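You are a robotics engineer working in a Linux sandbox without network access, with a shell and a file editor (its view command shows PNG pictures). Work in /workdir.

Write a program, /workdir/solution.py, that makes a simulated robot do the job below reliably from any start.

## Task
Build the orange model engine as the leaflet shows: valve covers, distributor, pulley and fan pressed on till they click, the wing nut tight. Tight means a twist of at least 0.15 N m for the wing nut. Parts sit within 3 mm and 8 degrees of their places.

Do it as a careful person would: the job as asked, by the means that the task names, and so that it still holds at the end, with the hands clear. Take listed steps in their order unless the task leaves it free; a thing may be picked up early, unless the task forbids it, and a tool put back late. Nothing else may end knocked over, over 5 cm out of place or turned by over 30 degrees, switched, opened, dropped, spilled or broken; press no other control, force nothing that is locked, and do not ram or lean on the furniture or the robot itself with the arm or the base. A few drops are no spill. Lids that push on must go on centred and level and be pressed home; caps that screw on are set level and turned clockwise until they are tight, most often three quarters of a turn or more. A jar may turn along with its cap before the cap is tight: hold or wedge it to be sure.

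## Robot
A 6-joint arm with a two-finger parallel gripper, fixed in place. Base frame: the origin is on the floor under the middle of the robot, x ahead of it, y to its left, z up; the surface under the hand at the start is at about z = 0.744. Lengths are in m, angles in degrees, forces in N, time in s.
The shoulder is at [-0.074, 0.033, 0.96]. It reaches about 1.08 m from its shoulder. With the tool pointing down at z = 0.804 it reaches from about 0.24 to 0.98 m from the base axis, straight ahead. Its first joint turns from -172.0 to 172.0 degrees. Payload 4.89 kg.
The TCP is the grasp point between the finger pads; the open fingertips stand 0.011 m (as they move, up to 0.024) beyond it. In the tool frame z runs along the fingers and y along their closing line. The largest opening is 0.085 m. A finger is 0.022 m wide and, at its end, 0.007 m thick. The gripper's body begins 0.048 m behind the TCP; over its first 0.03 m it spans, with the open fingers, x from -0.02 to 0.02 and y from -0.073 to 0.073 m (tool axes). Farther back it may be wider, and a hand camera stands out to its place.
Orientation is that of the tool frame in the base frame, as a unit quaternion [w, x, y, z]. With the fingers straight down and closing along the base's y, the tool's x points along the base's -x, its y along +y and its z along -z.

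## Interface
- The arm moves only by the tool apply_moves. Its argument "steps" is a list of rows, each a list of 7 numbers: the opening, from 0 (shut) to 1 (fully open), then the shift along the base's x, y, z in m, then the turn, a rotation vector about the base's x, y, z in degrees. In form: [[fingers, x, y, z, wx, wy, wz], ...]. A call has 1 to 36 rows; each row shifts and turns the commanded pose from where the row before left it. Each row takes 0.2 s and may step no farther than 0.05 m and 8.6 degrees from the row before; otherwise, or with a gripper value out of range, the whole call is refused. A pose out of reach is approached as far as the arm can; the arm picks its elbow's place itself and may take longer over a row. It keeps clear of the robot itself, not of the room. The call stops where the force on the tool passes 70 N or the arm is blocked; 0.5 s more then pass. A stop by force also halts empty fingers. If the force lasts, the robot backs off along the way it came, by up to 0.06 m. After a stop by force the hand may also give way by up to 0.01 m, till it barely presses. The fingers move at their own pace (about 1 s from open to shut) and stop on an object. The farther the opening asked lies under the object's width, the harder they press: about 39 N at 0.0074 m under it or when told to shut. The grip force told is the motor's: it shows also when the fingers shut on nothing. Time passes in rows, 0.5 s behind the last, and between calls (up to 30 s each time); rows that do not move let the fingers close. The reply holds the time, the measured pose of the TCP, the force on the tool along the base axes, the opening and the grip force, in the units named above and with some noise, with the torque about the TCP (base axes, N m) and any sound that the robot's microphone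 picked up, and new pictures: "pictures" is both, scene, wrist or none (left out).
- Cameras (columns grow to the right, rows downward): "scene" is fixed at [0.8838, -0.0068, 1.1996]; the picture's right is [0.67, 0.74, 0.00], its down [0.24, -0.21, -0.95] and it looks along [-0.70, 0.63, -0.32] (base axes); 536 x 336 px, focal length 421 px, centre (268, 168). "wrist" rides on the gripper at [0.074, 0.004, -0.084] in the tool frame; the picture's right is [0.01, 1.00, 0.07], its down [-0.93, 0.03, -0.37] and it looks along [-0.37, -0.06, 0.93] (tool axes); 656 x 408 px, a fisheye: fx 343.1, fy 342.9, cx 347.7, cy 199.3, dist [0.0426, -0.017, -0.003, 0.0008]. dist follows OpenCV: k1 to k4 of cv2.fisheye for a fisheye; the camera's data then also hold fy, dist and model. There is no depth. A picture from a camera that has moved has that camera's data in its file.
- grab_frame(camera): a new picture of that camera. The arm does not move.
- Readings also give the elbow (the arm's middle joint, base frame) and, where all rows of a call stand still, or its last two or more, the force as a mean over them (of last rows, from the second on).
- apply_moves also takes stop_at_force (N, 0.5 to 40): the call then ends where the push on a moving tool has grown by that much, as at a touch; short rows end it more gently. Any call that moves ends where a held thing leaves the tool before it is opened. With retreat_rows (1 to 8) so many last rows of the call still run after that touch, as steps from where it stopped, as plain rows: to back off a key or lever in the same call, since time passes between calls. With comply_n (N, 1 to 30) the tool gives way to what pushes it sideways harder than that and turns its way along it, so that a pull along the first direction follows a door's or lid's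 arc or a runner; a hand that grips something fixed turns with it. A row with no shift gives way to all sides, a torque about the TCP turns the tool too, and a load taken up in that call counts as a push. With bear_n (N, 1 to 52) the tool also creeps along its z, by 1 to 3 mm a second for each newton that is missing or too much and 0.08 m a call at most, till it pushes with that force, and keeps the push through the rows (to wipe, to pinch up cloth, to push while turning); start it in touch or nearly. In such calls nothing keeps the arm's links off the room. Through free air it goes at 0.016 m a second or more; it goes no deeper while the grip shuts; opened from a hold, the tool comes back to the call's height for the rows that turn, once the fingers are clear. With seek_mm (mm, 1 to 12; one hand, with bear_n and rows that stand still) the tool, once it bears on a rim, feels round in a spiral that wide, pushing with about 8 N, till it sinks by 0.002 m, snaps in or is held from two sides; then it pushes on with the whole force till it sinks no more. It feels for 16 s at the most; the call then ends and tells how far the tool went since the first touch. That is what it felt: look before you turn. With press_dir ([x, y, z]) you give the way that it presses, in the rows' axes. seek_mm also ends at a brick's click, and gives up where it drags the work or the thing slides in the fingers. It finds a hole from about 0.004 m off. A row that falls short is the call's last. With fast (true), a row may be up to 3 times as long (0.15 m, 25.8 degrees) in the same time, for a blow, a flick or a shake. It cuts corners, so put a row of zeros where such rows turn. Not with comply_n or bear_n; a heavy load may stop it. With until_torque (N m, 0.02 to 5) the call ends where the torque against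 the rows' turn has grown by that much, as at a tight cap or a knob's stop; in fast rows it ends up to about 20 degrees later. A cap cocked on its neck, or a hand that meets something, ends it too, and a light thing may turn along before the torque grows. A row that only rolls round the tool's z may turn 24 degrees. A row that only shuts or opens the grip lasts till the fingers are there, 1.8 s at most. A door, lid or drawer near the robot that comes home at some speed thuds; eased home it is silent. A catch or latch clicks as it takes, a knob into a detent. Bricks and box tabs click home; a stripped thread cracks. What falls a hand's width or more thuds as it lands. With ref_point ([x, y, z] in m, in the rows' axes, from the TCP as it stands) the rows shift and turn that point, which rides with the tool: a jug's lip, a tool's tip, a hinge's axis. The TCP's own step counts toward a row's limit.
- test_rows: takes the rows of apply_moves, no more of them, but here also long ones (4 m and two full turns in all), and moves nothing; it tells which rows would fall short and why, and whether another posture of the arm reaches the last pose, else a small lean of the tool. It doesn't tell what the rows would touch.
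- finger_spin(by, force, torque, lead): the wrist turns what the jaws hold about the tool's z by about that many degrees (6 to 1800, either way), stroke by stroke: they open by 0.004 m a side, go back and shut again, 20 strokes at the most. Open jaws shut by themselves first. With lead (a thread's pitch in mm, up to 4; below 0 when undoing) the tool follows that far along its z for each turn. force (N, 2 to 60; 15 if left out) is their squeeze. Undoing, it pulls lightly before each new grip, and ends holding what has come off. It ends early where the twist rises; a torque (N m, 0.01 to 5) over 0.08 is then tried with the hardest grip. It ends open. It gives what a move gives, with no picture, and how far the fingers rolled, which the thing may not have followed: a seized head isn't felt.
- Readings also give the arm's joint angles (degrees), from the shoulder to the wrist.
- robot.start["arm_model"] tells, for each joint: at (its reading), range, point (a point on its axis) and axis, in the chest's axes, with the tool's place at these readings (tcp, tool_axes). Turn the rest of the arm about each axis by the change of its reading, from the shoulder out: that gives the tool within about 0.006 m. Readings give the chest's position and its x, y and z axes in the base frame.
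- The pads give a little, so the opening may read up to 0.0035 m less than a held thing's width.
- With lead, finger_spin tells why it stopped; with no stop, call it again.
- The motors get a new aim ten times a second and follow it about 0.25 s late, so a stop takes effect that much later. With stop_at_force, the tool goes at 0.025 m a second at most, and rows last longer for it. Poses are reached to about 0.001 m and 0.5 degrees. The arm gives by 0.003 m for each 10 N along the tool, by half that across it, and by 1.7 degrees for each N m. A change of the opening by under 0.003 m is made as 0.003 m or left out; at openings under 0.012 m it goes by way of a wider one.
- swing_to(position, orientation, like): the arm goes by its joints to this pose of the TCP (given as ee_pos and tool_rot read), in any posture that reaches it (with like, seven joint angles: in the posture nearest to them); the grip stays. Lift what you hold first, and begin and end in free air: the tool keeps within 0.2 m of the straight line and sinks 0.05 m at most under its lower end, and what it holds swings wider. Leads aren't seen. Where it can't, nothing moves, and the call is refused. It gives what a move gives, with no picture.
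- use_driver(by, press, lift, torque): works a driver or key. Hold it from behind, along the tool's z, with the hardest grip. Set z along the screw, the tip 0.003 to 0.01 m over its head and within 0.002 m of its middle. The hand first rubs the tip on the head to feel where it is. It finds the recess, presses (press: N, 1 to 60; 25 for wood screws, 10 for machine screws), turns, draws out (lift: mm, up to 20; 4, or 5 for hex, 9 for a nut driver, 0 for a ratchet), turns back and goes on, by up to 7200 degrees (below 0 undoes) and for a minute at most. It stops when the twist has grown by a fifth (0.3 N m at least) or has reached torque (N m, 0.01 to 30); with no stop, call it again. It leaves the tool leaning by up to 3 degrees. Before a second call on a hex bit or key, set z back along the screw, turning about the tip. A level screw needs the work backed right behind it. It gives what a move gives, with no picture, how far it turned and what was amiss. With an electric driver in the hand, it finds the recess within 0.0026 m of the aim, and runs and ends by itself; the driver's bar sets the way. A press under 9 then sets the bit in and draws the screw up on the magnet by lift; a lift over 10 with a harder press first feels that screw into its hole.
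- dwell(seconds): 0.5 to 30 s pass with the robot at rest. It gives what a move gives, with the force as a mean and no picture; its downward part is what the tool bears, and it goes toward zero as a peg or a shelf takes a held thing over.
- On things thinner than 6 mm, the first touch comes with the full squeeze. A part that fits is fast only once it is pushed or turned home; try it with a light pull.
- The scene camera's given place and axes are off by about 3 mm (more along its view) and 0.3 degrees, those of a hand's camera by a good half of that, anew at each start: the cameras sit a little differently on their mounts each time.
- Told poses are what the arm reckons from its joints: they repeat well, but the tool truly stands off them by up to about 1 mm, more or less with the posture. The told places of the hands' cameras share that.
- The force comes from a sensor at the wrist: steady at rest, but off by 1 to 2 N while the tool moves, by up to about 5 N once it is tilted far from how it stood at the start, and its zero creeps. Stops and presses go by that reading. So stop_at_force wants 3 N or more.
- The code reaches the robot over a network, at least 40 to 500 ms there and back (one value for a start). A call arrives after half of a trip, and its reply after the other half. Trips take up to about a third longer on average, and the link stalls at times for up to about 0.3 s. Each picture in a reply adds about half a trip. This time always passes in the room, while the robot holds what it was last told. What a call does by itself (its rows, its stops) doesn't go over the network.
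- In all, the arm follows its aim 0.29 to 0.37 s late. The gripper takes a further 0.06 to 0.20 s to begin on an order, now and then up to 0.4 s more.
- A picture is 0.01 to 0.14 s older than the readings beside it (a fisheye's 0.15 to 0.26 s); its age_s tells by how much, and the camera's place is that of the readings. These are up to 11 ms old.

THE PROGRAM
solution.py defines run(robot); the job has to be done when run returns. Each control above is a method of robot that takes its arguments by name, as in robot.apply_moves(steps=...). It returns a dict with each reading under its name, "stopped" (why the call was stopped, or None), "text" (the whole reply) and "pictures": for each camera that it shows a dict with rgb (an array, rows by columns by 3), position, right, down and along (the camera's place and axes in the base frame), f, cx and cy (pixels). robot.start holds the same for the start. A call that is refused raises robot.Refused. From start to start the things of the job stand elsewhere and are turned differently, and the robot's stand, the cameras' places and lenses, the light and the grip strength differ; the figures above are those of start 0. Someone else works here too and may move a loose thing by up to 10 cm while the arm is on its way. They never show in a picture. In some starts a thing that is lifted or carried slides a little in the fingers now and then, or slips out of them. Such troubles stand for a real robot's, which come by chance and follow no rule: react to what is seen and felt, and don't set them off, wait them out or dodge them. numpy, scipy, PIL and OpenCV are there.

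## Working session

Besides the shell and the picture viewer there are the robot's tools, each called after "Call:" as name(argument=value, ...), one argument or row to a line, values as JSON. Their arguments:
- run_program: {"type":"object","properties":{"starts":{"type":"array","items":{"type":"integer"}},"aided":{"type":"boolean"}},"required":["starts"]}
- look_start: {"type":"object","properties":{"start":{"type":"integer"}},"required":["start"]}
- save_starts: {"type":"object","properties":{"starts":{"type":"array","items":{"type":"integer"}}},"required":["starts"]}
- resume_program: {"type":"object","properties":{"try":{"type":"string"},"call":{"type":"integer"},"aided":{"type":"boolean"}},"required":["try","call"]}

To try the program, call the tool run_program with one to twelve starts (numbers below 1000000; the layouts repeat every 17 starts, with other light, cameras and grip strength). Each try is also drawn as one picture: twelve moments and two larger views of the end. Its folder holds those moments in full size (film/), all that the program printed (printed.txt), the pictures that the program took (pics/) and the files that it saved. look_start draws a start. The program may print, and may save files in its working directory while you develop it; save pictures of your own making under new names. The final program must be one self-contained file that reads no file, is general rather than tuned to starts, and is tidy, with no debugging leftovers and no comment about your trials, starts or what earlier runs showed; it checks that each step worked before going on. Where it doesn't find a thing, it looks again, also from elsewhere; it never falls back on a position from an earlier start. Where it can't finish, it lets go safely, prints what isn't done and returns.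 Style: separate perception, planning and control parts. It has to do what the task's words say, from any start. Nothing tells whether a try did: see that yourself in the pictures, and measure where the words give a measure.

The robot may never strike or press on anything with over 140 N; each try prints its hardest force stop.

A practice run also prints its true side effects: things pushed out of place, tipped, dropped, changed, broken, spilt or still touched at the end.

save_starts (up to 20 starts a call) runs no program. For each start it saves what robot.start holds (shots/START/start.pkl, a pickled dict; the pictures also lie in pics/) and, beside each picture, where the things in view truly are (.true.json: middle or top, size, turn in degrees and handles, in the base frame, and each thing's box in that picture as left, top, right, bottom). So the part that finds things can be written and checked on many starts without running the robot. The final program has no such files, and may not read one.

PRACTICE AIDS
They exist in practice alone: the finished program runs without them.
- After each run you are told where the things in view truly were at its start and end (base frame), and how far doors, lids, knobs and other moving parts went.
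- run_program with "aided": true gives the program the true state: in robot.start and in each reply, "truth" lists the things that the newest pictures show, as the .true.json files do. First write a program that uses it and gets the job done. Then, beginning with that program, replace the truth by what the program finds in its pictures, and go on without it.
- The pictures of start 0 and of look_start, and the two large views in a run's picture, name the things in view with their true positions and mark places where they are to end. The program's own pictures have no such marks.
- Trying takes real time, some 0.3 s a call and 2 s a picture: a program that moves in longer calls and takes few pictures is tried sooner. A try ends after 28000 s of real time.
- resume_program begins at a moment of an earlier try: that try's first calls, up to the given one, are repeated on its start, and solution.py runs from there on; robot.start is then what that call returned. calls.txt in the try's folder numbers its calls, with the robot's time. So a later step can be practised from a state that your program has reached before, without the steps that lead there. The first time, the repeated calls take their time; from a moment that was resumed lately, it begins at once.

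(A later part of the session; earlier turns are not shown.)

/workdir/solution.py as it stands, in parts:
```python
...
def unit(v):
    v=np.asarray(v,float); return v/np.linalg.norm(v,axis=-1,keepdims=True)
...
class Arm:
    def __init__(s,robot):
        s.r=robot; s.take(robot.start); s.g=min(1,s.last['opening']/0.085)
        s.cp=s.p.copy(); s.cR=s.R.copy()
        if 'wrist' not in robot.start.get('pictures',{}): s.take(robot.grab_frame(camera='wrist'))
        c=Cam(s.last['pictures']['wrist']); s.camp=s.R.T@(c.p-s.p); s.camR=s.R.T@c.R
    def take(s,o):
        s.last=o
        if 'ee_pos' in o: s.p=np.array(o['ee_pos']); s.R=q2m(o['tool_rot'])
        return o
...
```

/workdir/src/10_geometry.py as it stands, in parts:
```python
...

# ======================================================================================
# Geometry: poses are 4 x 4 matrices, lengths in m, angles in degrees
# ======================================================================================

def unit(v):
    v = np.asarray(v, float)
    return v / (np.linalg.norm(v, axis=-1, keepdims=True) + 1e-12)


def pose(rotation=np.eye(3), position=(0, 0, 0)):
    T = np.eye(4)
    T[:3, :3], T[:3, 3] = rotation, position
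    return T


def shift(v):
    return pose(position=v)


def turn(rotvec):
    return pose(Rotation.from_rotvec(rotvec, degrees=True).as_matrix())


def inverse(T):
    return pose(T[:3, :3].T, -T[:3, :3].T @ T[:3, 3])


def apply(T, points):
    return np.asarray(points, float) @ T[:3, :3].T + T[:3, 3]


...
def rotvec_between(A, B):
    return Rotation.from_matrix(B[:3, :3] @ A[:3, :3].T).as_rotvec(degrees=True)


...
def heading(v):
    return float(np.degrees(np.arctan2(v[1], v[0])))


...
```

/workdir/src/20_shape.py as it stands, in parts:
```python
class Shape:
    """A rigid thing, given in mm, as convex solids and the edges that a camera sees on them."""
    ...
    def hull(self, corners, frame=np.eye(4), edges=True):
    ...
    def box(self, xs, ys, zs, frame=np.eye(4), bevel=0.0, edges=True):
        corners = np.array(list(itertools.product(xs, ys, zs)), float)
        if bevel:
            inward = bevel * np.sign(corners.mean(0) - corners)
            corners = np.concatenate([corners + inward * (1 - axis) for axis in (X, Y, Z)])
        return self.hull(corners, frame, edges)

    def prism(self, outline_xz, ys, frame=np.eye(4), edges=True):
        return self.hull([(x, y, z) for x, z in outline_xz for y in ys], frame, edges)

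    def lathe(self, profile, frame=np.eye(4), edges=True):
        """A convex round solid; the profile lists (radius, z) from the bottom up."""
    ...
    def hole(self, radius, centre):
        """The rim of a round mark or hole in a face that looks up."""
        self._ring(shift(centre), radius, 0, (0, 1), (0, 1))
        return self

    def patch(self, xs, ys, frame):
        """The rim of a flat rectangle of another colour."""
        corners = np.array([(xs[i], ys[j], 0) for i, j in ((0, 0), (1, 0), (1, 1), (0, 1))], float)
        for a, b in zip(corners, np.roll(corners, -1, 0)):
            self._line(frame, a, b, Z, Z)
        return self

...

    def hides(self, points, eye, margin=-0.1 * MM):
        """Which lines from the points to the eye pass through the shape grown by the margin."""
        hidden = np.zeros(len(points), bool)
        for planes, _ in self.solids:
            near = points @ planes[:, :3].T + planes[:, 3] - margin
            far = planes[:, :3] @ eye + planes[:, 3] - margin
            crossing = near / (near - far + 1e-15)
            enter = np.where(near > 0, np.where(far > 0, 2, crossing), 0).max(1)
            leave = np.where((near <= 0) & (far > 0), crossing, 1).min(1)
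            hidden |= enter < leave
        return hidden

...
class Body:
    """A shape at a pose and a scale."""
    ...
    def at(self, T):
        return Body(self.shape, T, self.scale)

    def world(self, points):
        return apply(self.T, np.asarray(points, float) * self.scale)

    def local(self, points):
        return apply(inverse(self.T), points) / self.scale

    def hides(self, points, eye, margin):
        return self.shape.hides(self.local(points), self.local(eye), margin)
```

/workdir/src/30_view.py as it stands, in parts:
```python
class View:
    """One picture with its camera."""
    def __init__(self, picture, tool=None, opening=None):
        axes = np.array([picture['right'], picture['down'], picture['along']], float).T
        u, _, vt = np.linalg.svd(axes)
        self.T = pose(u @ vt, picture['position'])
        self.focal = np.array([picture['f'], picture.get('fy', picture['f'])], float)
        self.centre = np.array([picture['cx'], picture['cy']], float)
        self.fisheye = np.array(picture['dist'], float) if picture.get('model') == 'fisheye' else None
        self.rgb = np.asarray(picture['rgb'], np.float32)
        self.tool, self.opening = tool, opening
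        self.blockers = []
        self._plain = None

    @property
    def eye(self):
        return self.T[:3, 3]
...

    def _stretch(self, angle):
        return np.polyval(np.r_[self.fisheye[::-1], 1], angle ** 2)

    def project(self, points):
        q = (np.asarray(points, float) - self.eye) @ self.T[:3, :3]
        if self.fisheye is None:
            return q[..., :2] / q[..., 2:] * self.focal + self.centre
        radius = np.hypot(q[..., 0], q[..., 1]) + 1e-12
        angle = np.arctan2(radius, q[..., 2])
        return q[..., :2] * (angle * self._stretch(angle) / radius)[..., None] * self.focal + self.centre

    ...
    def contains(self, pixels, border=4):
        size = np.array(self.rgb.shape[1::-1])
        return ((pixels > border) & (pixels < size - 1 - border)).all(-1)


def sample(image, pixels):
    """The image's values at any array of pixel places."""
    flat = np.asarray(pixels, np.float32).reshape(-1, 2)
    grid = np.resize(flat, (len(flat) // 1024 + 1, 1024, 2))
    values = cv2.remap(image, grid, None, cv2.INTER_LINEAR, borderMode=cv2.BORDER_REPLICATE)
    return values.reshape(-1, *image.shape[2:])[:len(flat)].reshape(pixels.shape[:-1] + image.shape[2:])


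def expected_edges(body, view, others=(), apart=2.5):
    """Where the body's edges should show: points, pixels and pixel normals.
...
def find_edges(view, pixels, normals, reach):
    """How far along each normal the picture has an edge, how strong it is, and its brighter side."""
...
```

View /workdir/tmp/a.png

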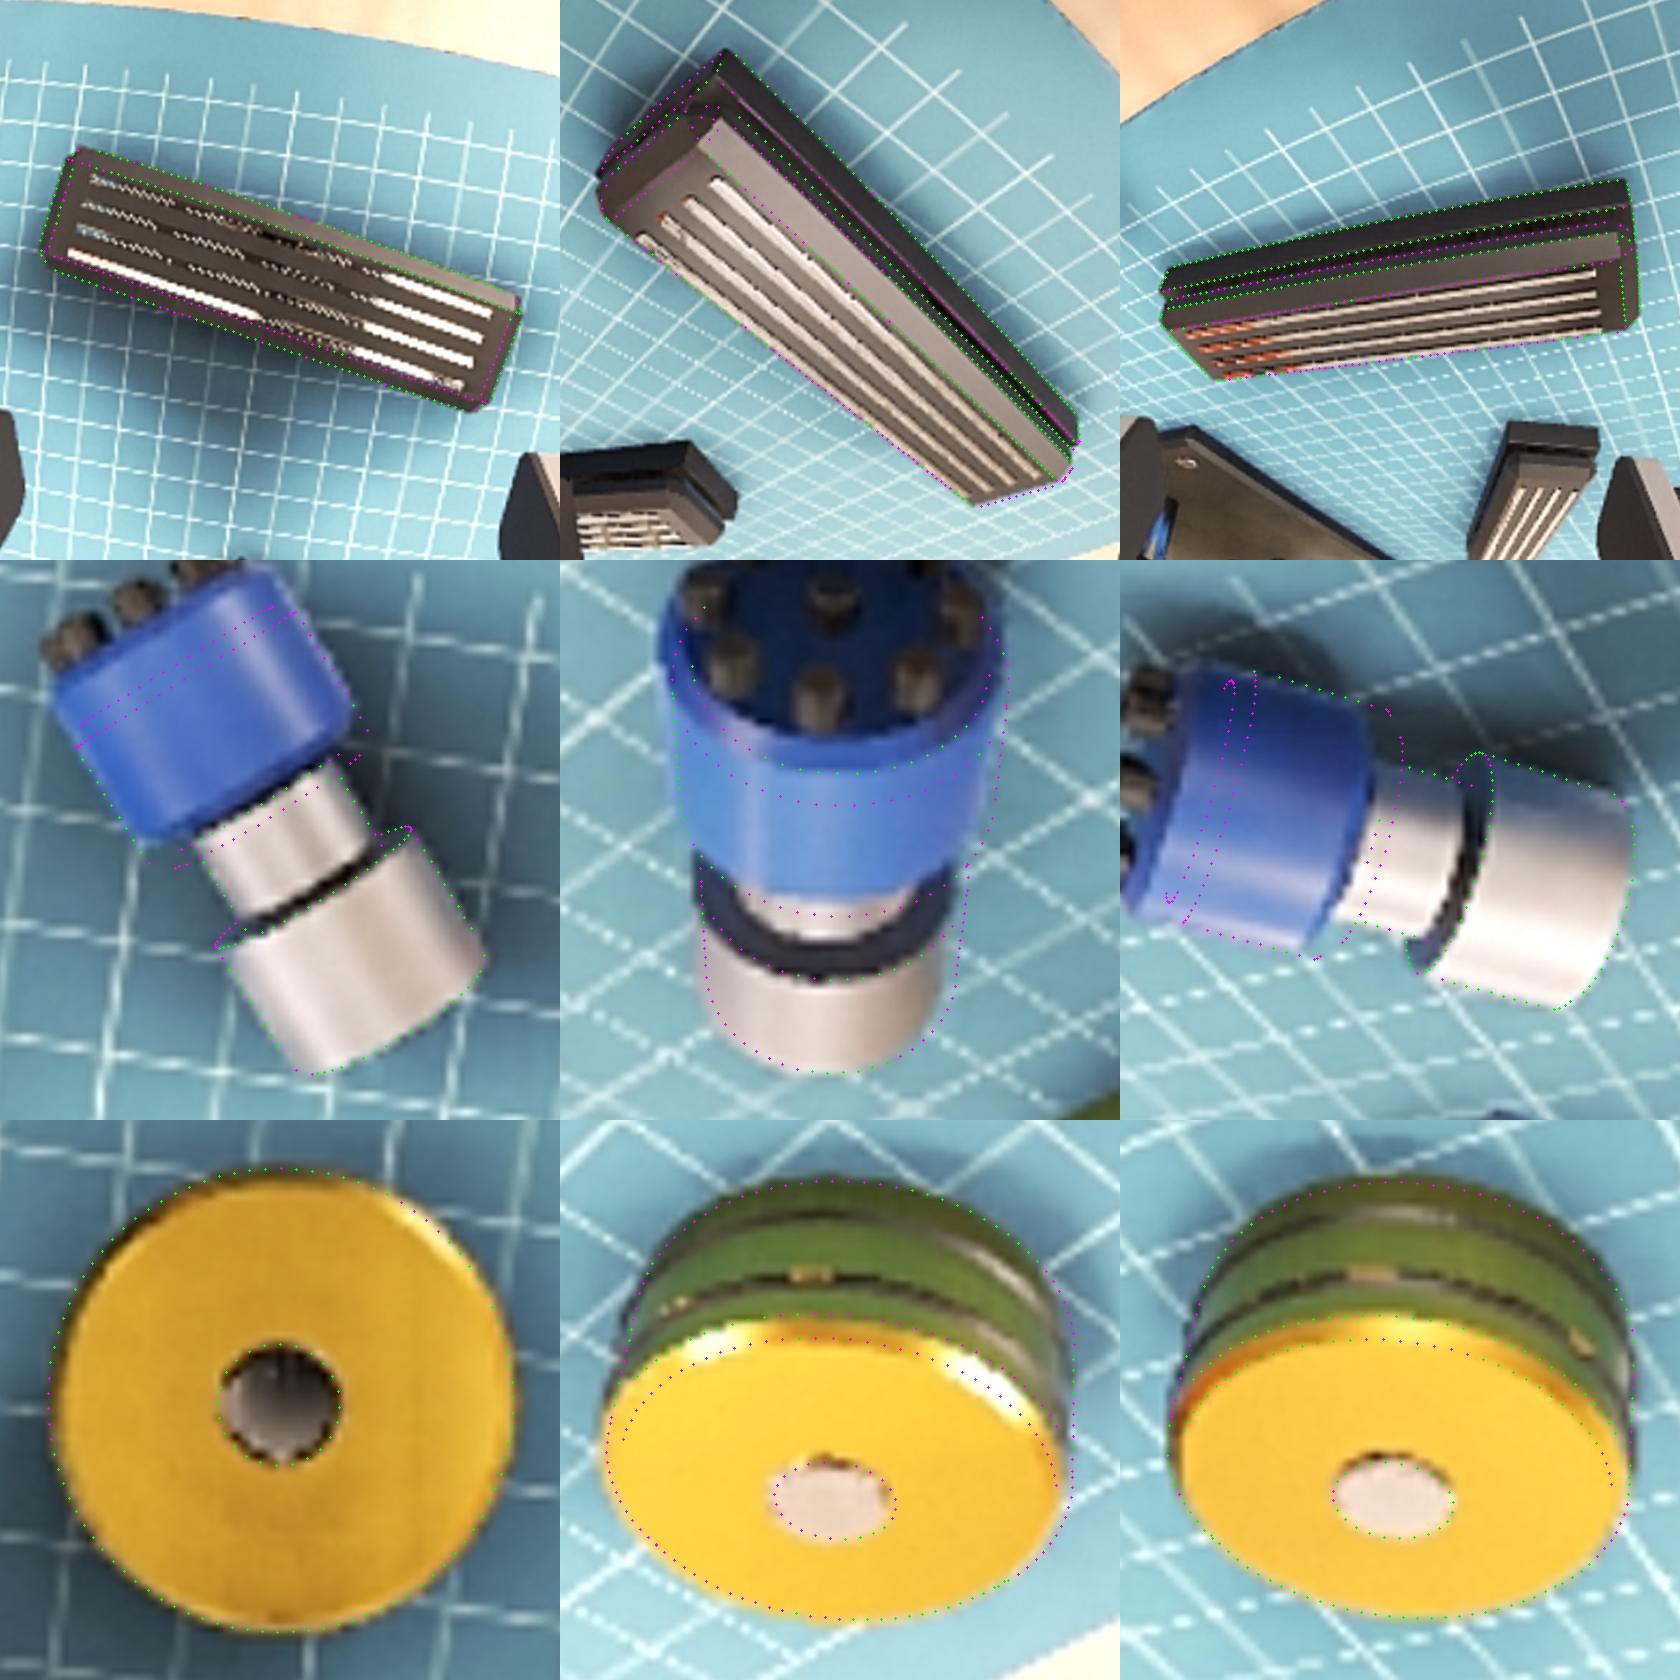

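```bash
cd /workdir; python3 - <<'EOF'
s=open('src/20_shape.py').read()
s='''

# ======================================================================================
# Models: the kit and the hand, in mm at scale 1
# ======================================================================================

def both(a):
    return -a, a


'''+s
s=s.replace('''    def hides(self, points, eye, margin=-0.1 * MM):''','''    def distance(self, points):
        """A lower bound on how far each point lies outside the shape."""
        return np.min([(points @ planes[:, :3].T + planes[:, 3]).max(1) for planes, _ in self.solids], 0)

    def hides(self, points, eye, margin=-0.1 * MM):''')
s=s.replace('''    def hides(self, points, eye, margin):
''','''    def distance(self, points):
        return self.shape.distance(self.local(points)) * self.scale

    def hides(self, points, eye, margin):
''')
open('src/20_shape.py','w').write(s)
s=open('src/30_view.py').read()
s='''

# ======================================================================================
# Perception: cameras, and models fitted to the edges in their pictures
# ======================================================================================

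'''+s
open('src/30_view.py','w').write(s)
EOF
cat > src/22_models.py <<'EOF'


# The engine's frame lies on the mat under the block, with y toward its back and z up.
DECK = 104.0
STUD = shift((0, 8, 0))
STUD_TOP = 168.0
DISTRIBUTOR_SEAT = shift((0, -43, DECK))
BANKS = [turn(a * Z) @ shift((40.1, 0, 100)) @ turn(40 * Y) for a in (0, 180)]
CRANK = shift((0, -56, 56.2)) @ turn(90 * X)
PUMP = shift((0, -65, 88)) @ turn(90 * X)


def engine_shape():
    shape = Shape(2.0).box(both(60), (-70, 64.8), (1, 7), bevel=1)
    for x, y in itertools.product(both(49.8), (-59.8, 55.1)):
        shape.hole(3.1, (x, y, 7.5))
    shape.prism([(side * x, z) for x, z in ((23, 46), (28, 70), (21, DECK)) for side in (-1, 1)], both(54))
    for bank in BANKS:
        shape.box(both(17), both(52), (-30, -0.1), bank, bevel=1.5).patch(both(11), both(46), bank)
    shape.lathe([(7.3, -13), (7.3, 0)], PUMP).lathe([(7.1, -4), (7.1, 0)], CRANK)
    for seat in (PUMP, CRANK, DISTRIBUTOR_SEAT):
        shape.lathe([(2.8, -1), (2.8, 8)], seat, edges=False)
    shape.lathe([(2.4, DECK - 1), (2.4, STUD_TOP)], STUD, edges=False)
    for side in (-1, 1):
        pipes = [(side * x, z) for x, z in ((40, 76), (50, 86), (72, 72), (72, 46), (58, 44))]
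        shape.prism(pipes, (-42, 64), edges=False)
    return shape.box(both(22), both(50), (7, 46), edges=False)


def fingertip(opening):
    """How far the fingertips stand beyond the TCP: the fingers swing on links."""
    return np.sqrt((57.15 * MM) ** 2 - (opening / 2 - 5 * MM) ** 2) - 32.4 * MM


def hand_shape(opening, lens=None):
    """The fingers at this opening, with the rest of the hand if the camera's place is given."""
    half, tip = opening / 2 / MM, fingertip(opening) / MM
    shape = Shape(7.0)
    for side in (np.eye(4), turn(180 * Z)):
        shape.box(both(11), (half, half + 7.5), (tip - 38, tip), side)
        shape.box(both(9), (half + 6, half + 14), (tip - 40, tip - 3), side)
        links = [(half, tip - 34), (half + 31, tip - 39), (69, -66), (68, -88), (10, -88), (10, -55)]
        shape.hull([(x, y, z) for x in both(19.5) for y, z in links], side)
    if lens is not None:
        x, y, z = lens / MM
        shape.box(both(20), both(43), (-100, -48)).lathe([(38, -200), (38, -150), (38, -120), (38, -93)])
        shape.box((-53, -33), both(18), (-116, -74))
        shape.box((x - 14, x + 27), (y - 15, y + 15), (z - 34, z + 7))
        shape.box((35, x), both(8), (-128, z - 14))
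    return shape


ENGINE = engine_shape()
EOF
cat > src/32_fit.py <<'EOF'


def edge_support(body, view, others=()):
    """The share of the body's expected edges that the picture shows, and how many were expected."""
    _, pixels, normals = expected_edges(body, view, others)
    if len(pixels) < 8:
        return 0.0, len(pixels)
    offset, strength, _ = find_edges(view, pixels, normals, 2.0)
    good = np.exp(-(offset / 0.9) ** 4) * np.clip(strength / 0.15 - 0.25, 0, 1)
    return float((good * (alignment(view.grain(0.8), pixels, normals) > 0.1)).mean()), len(pixels)


def alignment(grain, pixels, normals):
    """How well the picture's edges at these pixels lie across these normals, from -1 to 1."""
    doubled = np.stack([normals[..., 0] ** 2 - normals[..., 1] ** 2, 2 * normals[..., 0] * normals[..., 1]], -1)
    return (sample(grain, pixels) * doubled).sum(-1)


def best_shifts(body, view, shifts, blur, others=(), count=1):
    """The best (score, body) among the body's shifted copies, judged by the picture's edges."""
    points, pixels, normals = expected_edges(body, view, others)
    if len(points) < 8:
        return []
    every = slice(None, None, len(points) // 160 + 1)
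    scores = alignment(view.grain(blur), view.project(points[every] + shifts[:, None]), normals[every]).mean(1)
    return [(scores[k], body.at(shift(shifts[k]) @ body.T)) for k in np.argsort(-scores)[:count]]


def grid(step, *spans):
    """Shifts on a grid; each span is a vector that reaches from the middle to the rim."""
    counts = [int(round(np.linalg.norm(span) / step)) for span in spans]
    lines = [np.arange(-n, n + 1)[:, None] * step * unit(span) for n, span in zip(counts, spans)]
    return np.array([sum(parts) for parts in itertools.product(*lines)])


def edge_equations(body, view, frame, reach, others):
    """Linear equations (rows, offsets, weights) for a change of the body's pose in the frame (mm and
    degrees), of its scale (percent), of the camera's pose, and for the glare of bright faces."""
    points, pixels, normals = expected_edges(body, view, others)
    if len(points) == 0:
        return np.zeros((0, 14)), np.zeros(0), np.zeros(0)
    offset, strength, brighter = find_edges(view, pixels, normals, reach)
    gain = np.stack([((view.project(points + 0.01 * MM * axis) - pixels) * normals).sum(1) * 100
                     for axis in (X, Y, Z)], 1)

    def twist(T):
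        lever = np.cross((points - T[:3, 3]) / MM, gain) * np.radians(1)
        return np.hstack([gain @ T[:3, :3], lever @ T[:3, :3]])

    growth = ((points - body.T[:3, 3]) / MM * gain).sum(1) / 100
    rows = np.column_stack([twist(frame), growth, -twist(view.T), brighter])
    return rows, offset, np.minimum(strength / 0.4, 1) ** 2


def fit(body, views, slack, frame=None, reaches=(4, 3, 2, 1.5, 1.5), others=(), scale_slack=0, camera_slack=(0,) * 6):
    """The body moved onto the edges in the views.

    The slack tells how far it may be off along and about the frame's axes (mm, degrees).
    With camera_slack, the views' cameras are corrected as well, all alike."""
    frame = body.T if frame is None else frame
    stiffness = 1 / np.maximum(np.r_[slack, scale_slack, camera_slack, 0.15], 1e-5) ** 2
    total = np.zeros(14)
    for reach in reaches:
        equations = [edge_equations(body, view, frame, reach, others) for view in views]
        rows, offsets, weights = (np.concatenate(column) for column in zip(*equations))
        total[13] = 0
        change = np.zeros(14)
        for width in (1.0, 0.6, 0.4, 0.3, 0.3):
            trust = weights / (1 + ((offsets - rows @ change) / (width * reach)) ** 2) ** 2
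            change = np.linalg.solve(rows.T @ (rows * trust[:, None]) + np.diag(stiffness),
                                     rows.T @ (trust * offsets) - stiffness * total)
        total += change
        motion = frame @ shift(change[:3] * MM) @ turn(change[3:6]) @ inverse(frame)
        frame = shift(frame[:3, :3] @ change[:3] * MM) @ frame
        body = Body(body.shape, motion @ body.T, body.scale * (1 + change[6] / 100))
        if any(camera_slack):
            for view in views:
                view.T = view.T @ shift(change[7:10] * MM) @ turn(change[10:13])
    return body


def best_fit(guesses, views, slack, frame=None, others=(), **options):
    """The (support, body) that ends best when each guess is fitted."""
    results = [(0.0, None)]
    for guess in guesses:
        body = fit(guess, views, slack, frame, others=others, **options)
        shares, counts = np.array([edge_support(body, view, others) for view in views]).T
        results.append((float(shares @ counts / max(counts.sum(), 1)), body))
    return max(results, key=lambda result: result[0])


def leaders(scored, count):
    return [thing for _, thing in sorted(scored, key=lambda pair: -pair[0])[:count]]
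EOF
python3 - <<'EOF'
s=open('/workdir/src/30_view.py').read()
s=s.replace("        self._plain = None\n\n    @property\n    def eye","        self._plain, self._grain = None, {}\n\n    @property\n    def eye")
s=s.replace('''    def _stretch(self''','''    def grain(self, blur):
        """The direction of the picture's edges as a doubled angle, spread over some pixels."""
        if blur not in self._grain:
            smooth = cv2.GaussianBlur(self.plain, (0, 0), 0.7)
            level = smooth.mean(-1, keepdims=True) + 60
            dx, dy = (cv2.Sobel(smooth, cv2.CV_32F, *order) / (8 * level) for order in ((1, 0), (0, 1)))
            tensor = np.stack([(dx * dx - dy * dy).sum(-1), 2 * (dx * dy).sum(-1)], -1)
            power = (dx * dx + dy * dy).sum(-1, keepdims=True)
            self._grain[blur] = cv2.GaussianBlur(tensor / (power + 0.025 ** 2), (0, 0), blur)
        return self._grain[blur]

    def _stretch(self''')
open('/workdir/src/30_view.py','w').write(s)
EOF
cat > src/34_engine.py <<'EOF'


def spot_engine(view, table):
    """(score, place) of the most likely orange block on a blue mat within the arm's reach."""
    red, green, blue = np.moveaxis(cv2.GaussianBlur(view.plain, (0, 0), 1.5), -1, 0)
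    cool = np.maximum(green, blue)
    orange = np.clip((red - cool) / (red + 20) / 0.25 - 0.4, 0, 1)
    mat = np.clip(((green + blue) / 2 - red) / (cool + 20) / 0.12, 0, 1)
    places = grid(0.012, 1.05 * X, 1.05 * Y)
    radius = np.linalg.norm(places, axis=1)
    places = places[(radius > 0.35) & (radius < 1.05)] + table * Z
    places = places[unit(places - view.eye) @ view.T[:3, 2] > 0.3]
    circle = np.array([turn(a * Z)[:3, 0] for a in range(0, 360, 20)])

    def share(image, offsets):
        pixels = view.project(places[:, None] + offsets)
        return (sample(image, pixels) * view.contains(pixels)).mean(1)

    block = np.concatenate([0.018 * circle + 0.1 * Z, 0.035 * circle + 0.085 * Z, 0.02 * circle + 0.07 * Z])
    scores = share(orange, block) * share(mat, np.concatenate([0.115 * circle, 0.15 * circle]))
    return float(scores.max()), places[scores.argmax()]


def match_engine(view, place):
    """(support, engine) from a picture that shows it from above, near the place."""
    scored = []
    shifts = grid(3 * MM, 0.045 * X, 0.045 * Y)
    for yaw, scale in itertools.product(heading(place) - 90 + np.arange(-80, 81, 5), (0.9, 0.96, 1.03, 1.1)):
        scored += best_shifts(Body(ENGINE, shift(place) @ turn(yaw * Z), scale), view, shifts, 2.0)
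    return best_fit(leaders(scored, 5), [view], (20, 20, 8, 0, 0, 10), reaches=(6, 5, 4, 3, 2, 1.5), scale_slack=5)
EOF
cat > src/50_kin.py <<'EOF'


# ======================================================================================
# Planning: reach, clearance, grips and ways
# ======================================================================================

def downward(yaw, lean=0.0):
    """The hand pointing down with its camera behind it as it faces the yaw; it leans to point ahead."""
    return turn(yaw * Z) @ turn((180 - lean) * Y)


class Kinematics:
    """The arm's joints for a pose of the tool, in the posture that it starts in."""

    def __init__(self, start):
        model = start['arm_model']
        chest = pose(np.array(start['chest axes'], float).T, start['chest position'])
        used = np.linalg.norm(model['axis'], axis=1) > 0.5
        self.home, self.limits = np.array(model['at'])[used], np.array(model['range'])[used]
        self.points = apply(chest, model['point'])[used]
        self.axes = unit(np.array(model['axis'])[used] @ chest[:3, :3].T)
        self.tool = chest @ pose(Rotation.from_matrix(np.array(model['tool_axes']).T).as_matrix(), model['tcp'])

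    def forward(self, joints):
        """The tool's pose, and a point on and the direction of each joint's axis."""
        T, points, axes = np.eye(4), [], []
        turns = Rotation.from_rotvec(self.axes * (joints - self.home)[:, None], degrees=True).as_matrix()
        for point, axis, rotation in zip(self.points, self.axes, turns):
            points.append(apply(T, point))
            axes.append(T[:3, :3] @ axis)
            T = T @ pose(rotation, point - rotation @ point)
        return T @ self.tool, np.array(points), np.array(axes)

    def solve(self, tool, near=None):
        """The joint angles for the pose, or None where it is out of reach."""
        joints = self.home.copy() if near is None else near.copy()
        if near is None:
            joints[0] += heading(tool[:3, 3] - self.points[0]) - heading(self.tool[:3, 3] - self.points[0])
            roll = (inverse(self.forward(joints)[0]) @ tool)[:2, :2]
            joints[-1] += np.degrees(np.arctan2(roll[1, 0] - roll[0, 1], np.trace(roll)))
        for _ in range(25):
            now, points, axes = self.forward(joints)
            error = np.r_[tool[:3, 3] - now[:3, 3], 0.3 * np.radians(rotvec_between(now, tool))]
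            if np.linalg.norm(error) < 0.2 * MM:
                joints[-1] = (joints[-1] + 180) % 360 - 180
                inside = np.all((joints > self.limits[:, 0] + 5) & (joints < self.limits[:, 1] - 5))
                bent = joints[2] > 15 and 20 < joints[4] < 160
                return joints if inside and bent else None
            jacobian = np.vstack([np.cross(axes, now[:3, 3] - points).T, 0.3 * axes.T])
            step = np.degrees(np.linalg.solve(jacobian.T @ jacobian + 1e-5 * np.eye(6), jacobian.T @ error))
            joints += step * min(1, 25 / np.abs(step).max())
        return None

    def links(self, joints):
        """Points along the middle of the forearm and the wrist."""
        _, points, axes = self.forward(joints)
        corners = [points[2], points[3], points[4], points[4] + axes[4] * ((points[5] - points[4]) @ axes[4])]
        return np.concatenate([np.linspace(a, b, 6) for a, b in zip(corners, corners[1:])])
EOF
cat > src/60_arm.py <<'EOF'


# ======================================================================================
# Control: the arm, and the steps of the job
# ======================================================================================

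class Setback(Exception):
    """A step did not work."""


class Arm:
    """The robot's controls in terms of poses, with its newest readings."""

    WIDEST = 0.085

    def __init__(self, robot):
        self.robot = robot
        self.sounds = []
        self.take(robot.start)
        self.grip = self.opening
        self.correction = np.eye(4)
        self.mounts = []

    def take(self, reply):
        w, x, y, z = reply['tool_rot']
        self.tool = pose(Rotation.from_quat([x, y, z, w]).as_matrix(), reply['ee_pos'])
        self.opening = reply['opening']
        self.force = np.array(reply.get('mean force', reply['wrist_force']), float)
        self.reply = reply
        return reply

    @property
    def mount(self):
        """The camera's pose in the tool's frame."""
        rotation = Rotation.from_matrix([T[:3, :3] for T in self.mounts]).mean().as_matrix()
        return pose(rotation, np.mean([T[:3, 3] for T in self.mounts], 0)) @ self.correction

    def row(self, move=(0, 0, 0), rotvec=(0, 0, 0)):
        return [float(v) for v in (np.clip(self.grip / self.WIDEST, 0, 1), *move, *rotvec)]

    def rows(self, poses, step=0.04, swing=7.5):
        rows = []
        for a, b in zip([self.tool] + poses, poses):
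            move, rotvec = b[:3, 3] - a[:3, 3], rotvec_between(a, b)
            count = int(max(np.linalg.norm(move) / step, np.linalg.norm(rotvec) / swing)) + 1
            rows += [self.row(move / count, rotvec / count)] * count
        return rows

    def send(self, rows, **options):
        """Runs the rows, and tells why they were stopped, if they were."""
        for first in range(0, len(rows), 36):
            stopped = self.take(self.robot.apply_moves(steps=rows[first:first + 36], **options))['stopped']
            if stopped:
                return stopped
        return None

    def move(self, *poses, step=0.04):
        stopped = self.send(self.rows(list(poses), step))
        if stopped:
            raise Setback(stopped)

    def look(self):
        """A picture from the hand's camera, taken at rest."""
        self.send([self.row()] * 2, pictures='wrist')
        return self.view(self.reply)

    def view(self, reply):
        view = View(reply['pictures']['wrist'], opening=self.opening)
        self.mounts.append(inverse(self.tool) @ view.T)
        view.T = view.T @ self.correction
        view.tool = self.tool = view.T @ inverse(self.mount)
        view.blockers = [Body(hand_shape(self.opening), view.tool)]
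        return view
EOF
cat > dev/e2.py <<'EOF'

import pickle
def aimed(mount, eye, target, down):
    along = unit(np.asarray(target) - eye); right = unit(np.cross(down, along))
    return pose(np.array([right, np.cross(along, right), along]).T, eye) @ inverse(mount)
def run(robot):
    arm=Arm(robot); kin=Kinematics(robot.start); log=[dict(robot.start,tag='start')]
    def look(tag):
        v=arm.look(); log.append(dict(arm.reply,tag=tag)); return v
    try:
        vs=[View(robot.start['pictures']['scene']),arm.view(robot.start)]
        sp=[spot_engine(v,0.744) for v in vs]; place=leaders(sp,1)[0]
        out=unit(place*[1,1,0])
        T=aimed(arm.mount,place-0.1*out+0.43*Z,place+0.05*Z,out); arm.move(T)
        sup,E=match_engine(look('top'),place)
        print([(round(a,2),np.round(b-E.T[:3,3],3)) for a,b in sp],round(sup,2),E.scale)
        W=lambda v: apply(E.T,v); D=lambda v: E.T[:3,:3]@np.array(v,float)
        def go(T):
            q0,q1=kin.solve(arm.tool),kin.solve(T)
            if q1 is None or q0 is None: print('unreachable'); return False
            M=kin.forward((q0+q1)/2)[0]; M[:3,3]=(arm.tool[:3,3]+T[:3,3])/2+0.02*Z
            arm.move(M,T); return True
        for x in (-0.2,0,0.2):
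            if go(aimed(arm.mount,W((x,-0.12 if x==0 else -0.08,0.38)),W((x,-0.02,0)),D(Y))): look('survey')
        views=[]
        for eye,tg,dn in [((0.14,-0.03,0.30),(0,0,0.11),(-1,.3,0)),((0.11,-0.14,0.29),(0,0,0.10),(-1,1,0)),((0,-0.04,0.33),(0,0,.1),(0,1,0)),((0,-0.21,0.26),(0,-0.03,0.10),(0,1,0)),((-0.11,-0.14,0.29),(0,0,0.10),(1,1,0)),((-0.14,0,0.30),(0,0,0.11),(1,0,0))]:
            if go(aimed(arm.mount,W(eye),W(tg),D(dn))): views.append(look('engine'))
        look('again')
    finally:
        pickle.dump(log,open('log.pkl','wb'))
EOF
cat > dev/lib.py <<'EOF'
import sys,pickle,json,glob,time
for f in sorted(glob.glob('/workdir/src/*.py')): exec(compile(open(f).read(),f,'exec'))
np.set_printoptions(precision=3,suppress=True,linewidth=200)
def toolof(o):
    q=o['tool_rot']; return pose(Rotation.from_quat(list(q[1:])+list(q[:1])).as_matrix(),o['ee_pos'])
def mkview(o,cam=np.eye(4)):
    T=toolof(o); v=View(o['pictures']['wrist'],T,o['opening']); v.blockers=[Body(hand_shape(o['opening']),T)]; v.T0=v.T.copy(); v.T=v.T@cam; return v
def draw(body,v,size=500,pad=1.15,others=(),text=''):
    P,uv,n=expected_edges(body,v,others); al=v.project(body.world(body.shape.corners())); c=(al.max(0)+al.min(0))/2; k=size/(np.ptp(al,axis=0).max()*pad+4)
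    M=np.array([[k,0,size/2-k*c[0]],[0,k,size/2-k*c[1]]]); im=cv2.warpAffine(v.rgb[...,::-1].astype(np.uint8),M,(size,size),flags=cv2.INTER_CUBIC)
    if len(uv):
        d,st,_=find_edges(v,uv,n,2)
        for q,e,s in zip(uv*k+M[:,2],d,st): cv2.circle(im,(int(round(q[0])),int(round(q[1]))),1,(0,255,0) if abs(e)<.7 and s>.12 else (255,0,255),-1)
    cv2.putText(im,text,(3,14),0,.5,(0,0,0),3); cv2.putText(im,text,(3,14),0,.5,(0,255,255),1)
    return im
def sheet(tiles,cols,out='/workdir/tmp/a.png'):
    tiles=list(tiles)
    while len(tiles)%cols: tiles.append(tiles[0]*0)
    cv2.imwrite(out,np.vstack([np.hstack(tiles[i:i+cols]) for i in range(0,len(tiles),cols)]))
EOF
cat > tmp/t7.py <<'EOF'
exec(open('dev/lib.py').read())
for i in range(17):
    d=pickle.load(open(f'shots/{i}/start.pkl','rb'))
    print(i,[spot_engine(View(d['pictures'][c]),0.744) for c in ('scene','wrist')])
L=pickle.load(open('runs/004_start12/log.pkl','rb'))
t=time.time(); s,E=match_engine(mkview(L[0]),np.array([0.30,0.60,0.744])); print(s,E.T,E.scale,time.time()-t)
k=Kinematics(pickle.load(open(f'shots/12/start.pkl','rb')))
t=time.time()
for o in L[:5]: print(k.solve(toolof(o)),o['joint angles'])
print(time.time()-t)
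EOF
python3 tmp/t7.py; cat src/*.py dev/e2.py > solution.py
```

```text
0 [(0.6466421484947205, array([0.3  , 0.612, 0.744])), (0.6393213868141174, array([0.324, 0.612, 0.744]))]
1 [(0.7633670568466187, array([0.576, 0.408, 0.744])), (0.6713182330131531, array([0.564, 0.42 , 0.744]))]
2 [(0.6734922528266907, array([0.6  , 0.456, 0.744])), (0.6199429035186768, array([0.648, 0.468, 0.744]))]
3 [(0.7256798148155212, array([0.3  , 0.516, 0.744])), (0.055034562945365906, array([0.456, 0.276, 0.744]))]
4 [(0.6432559490203857, array([ 0.78 , -0.12 ,  0.744])), (0.4683413803577423, array([ 0.768, -0.084,  0.744]))]
5 [(0.5471631288528442, array([0.576, 0.348, 0.744])), (0.48169437050819397, array([0.576, 0.36 , 0.744]))]
6 [(0.5832173824310303, array([0.384, 0.672, 0.744])), (0.5644744634628296, array([0.42 , 0.672, 0.744]))]
7 [(0.6632729768753052, array([0.468, 0.456, 0.744])), (0.33642902970314026, array([0.528, 0.408, 0.744]))]
8 [(0.7696214318275452, array([0.204, 0.6  , 0.744])), (0.7156490683555603, array([0.18 , 0.648, 0.744]))]
9 [(0.670312762260437, array([0.612, 0.288, 0.744])), (0.40124353766441345, array([0.6  , 0.276, 0.744]))]
10 [(0.6931226849555969, array([0.408, 0.636, 0.744])), (0.5871816873550415, array([0.42 , 0.636, 0.744]))]
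11 [(0.6197125911712646, array([0.528, 0.396, 0.744])), (0.3213993310928345, array([0.516, 0.384, 0.744]))]
12 [(0.6491456627845764, array([0.3  , 0.564, 0.744])), (0.6107855439186096, array([0.324, 0.624, 0.744]))]
13 [(0.6022952795028687, array([ 0.18 , -0.6  ,  0.744])), (0.2874002754688263, array([ 0.672, -0.108,  0.744]))]
14 [(0.7139288783073425, array([0.156, 0.552, 0.744])), (0.07599522173404694, array([0.48 , 0.384, 0.744]))]
15 [(0.5936982035636902, array([0.672, 0.372, 0.744])), (0.7197129726409912, array([0.648, 0.384, 0.744]))]
16 [(0.5924009680747986, array([0.66 , 0.36 , 0.744])), (0.5244928598403931, array([0.672, 0.348, 0.744]))]
0.6895898358844945 [[ 0.987  0.158  0.     0.318]
 [-0.158  0.987  0.     0.594]
 [-0.    -0.     1.     0.744]
 [ 0.     0.     0.     1.   ]] 1.1049742355767829 3.1694133281707764
[ 55.429  25.681  74.697  87.494  91.557 -25.494] [55.4, 25.7, 0.0, 74.7, 87.5, 91.6, -25.6]
[ 42.12    2.822 119.491 133.188  74.25  -38.97 ] [42.1, 2.8, 0.0, 119.5, 133.1, 74.2, -39.0]
[ 35.721   9.532 135.885 166.394  62.124 -41.885] [35.7, 9.6, 0.0, 135.8, 166.3, 62.1, -41.9]
[ 59.06    6.111 121.209 150.273  93.037  20.951] [59.0, 6.1, 0.0, 121.2, 150.3, 93.0, 20.9]
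[ 62.269  16.925  99.071 124.507  98.301  69.5  ] [62.3, 16.9, 0.0, 99.1, 124.6, 98.3, 69.5]
0.007002115249633789
```

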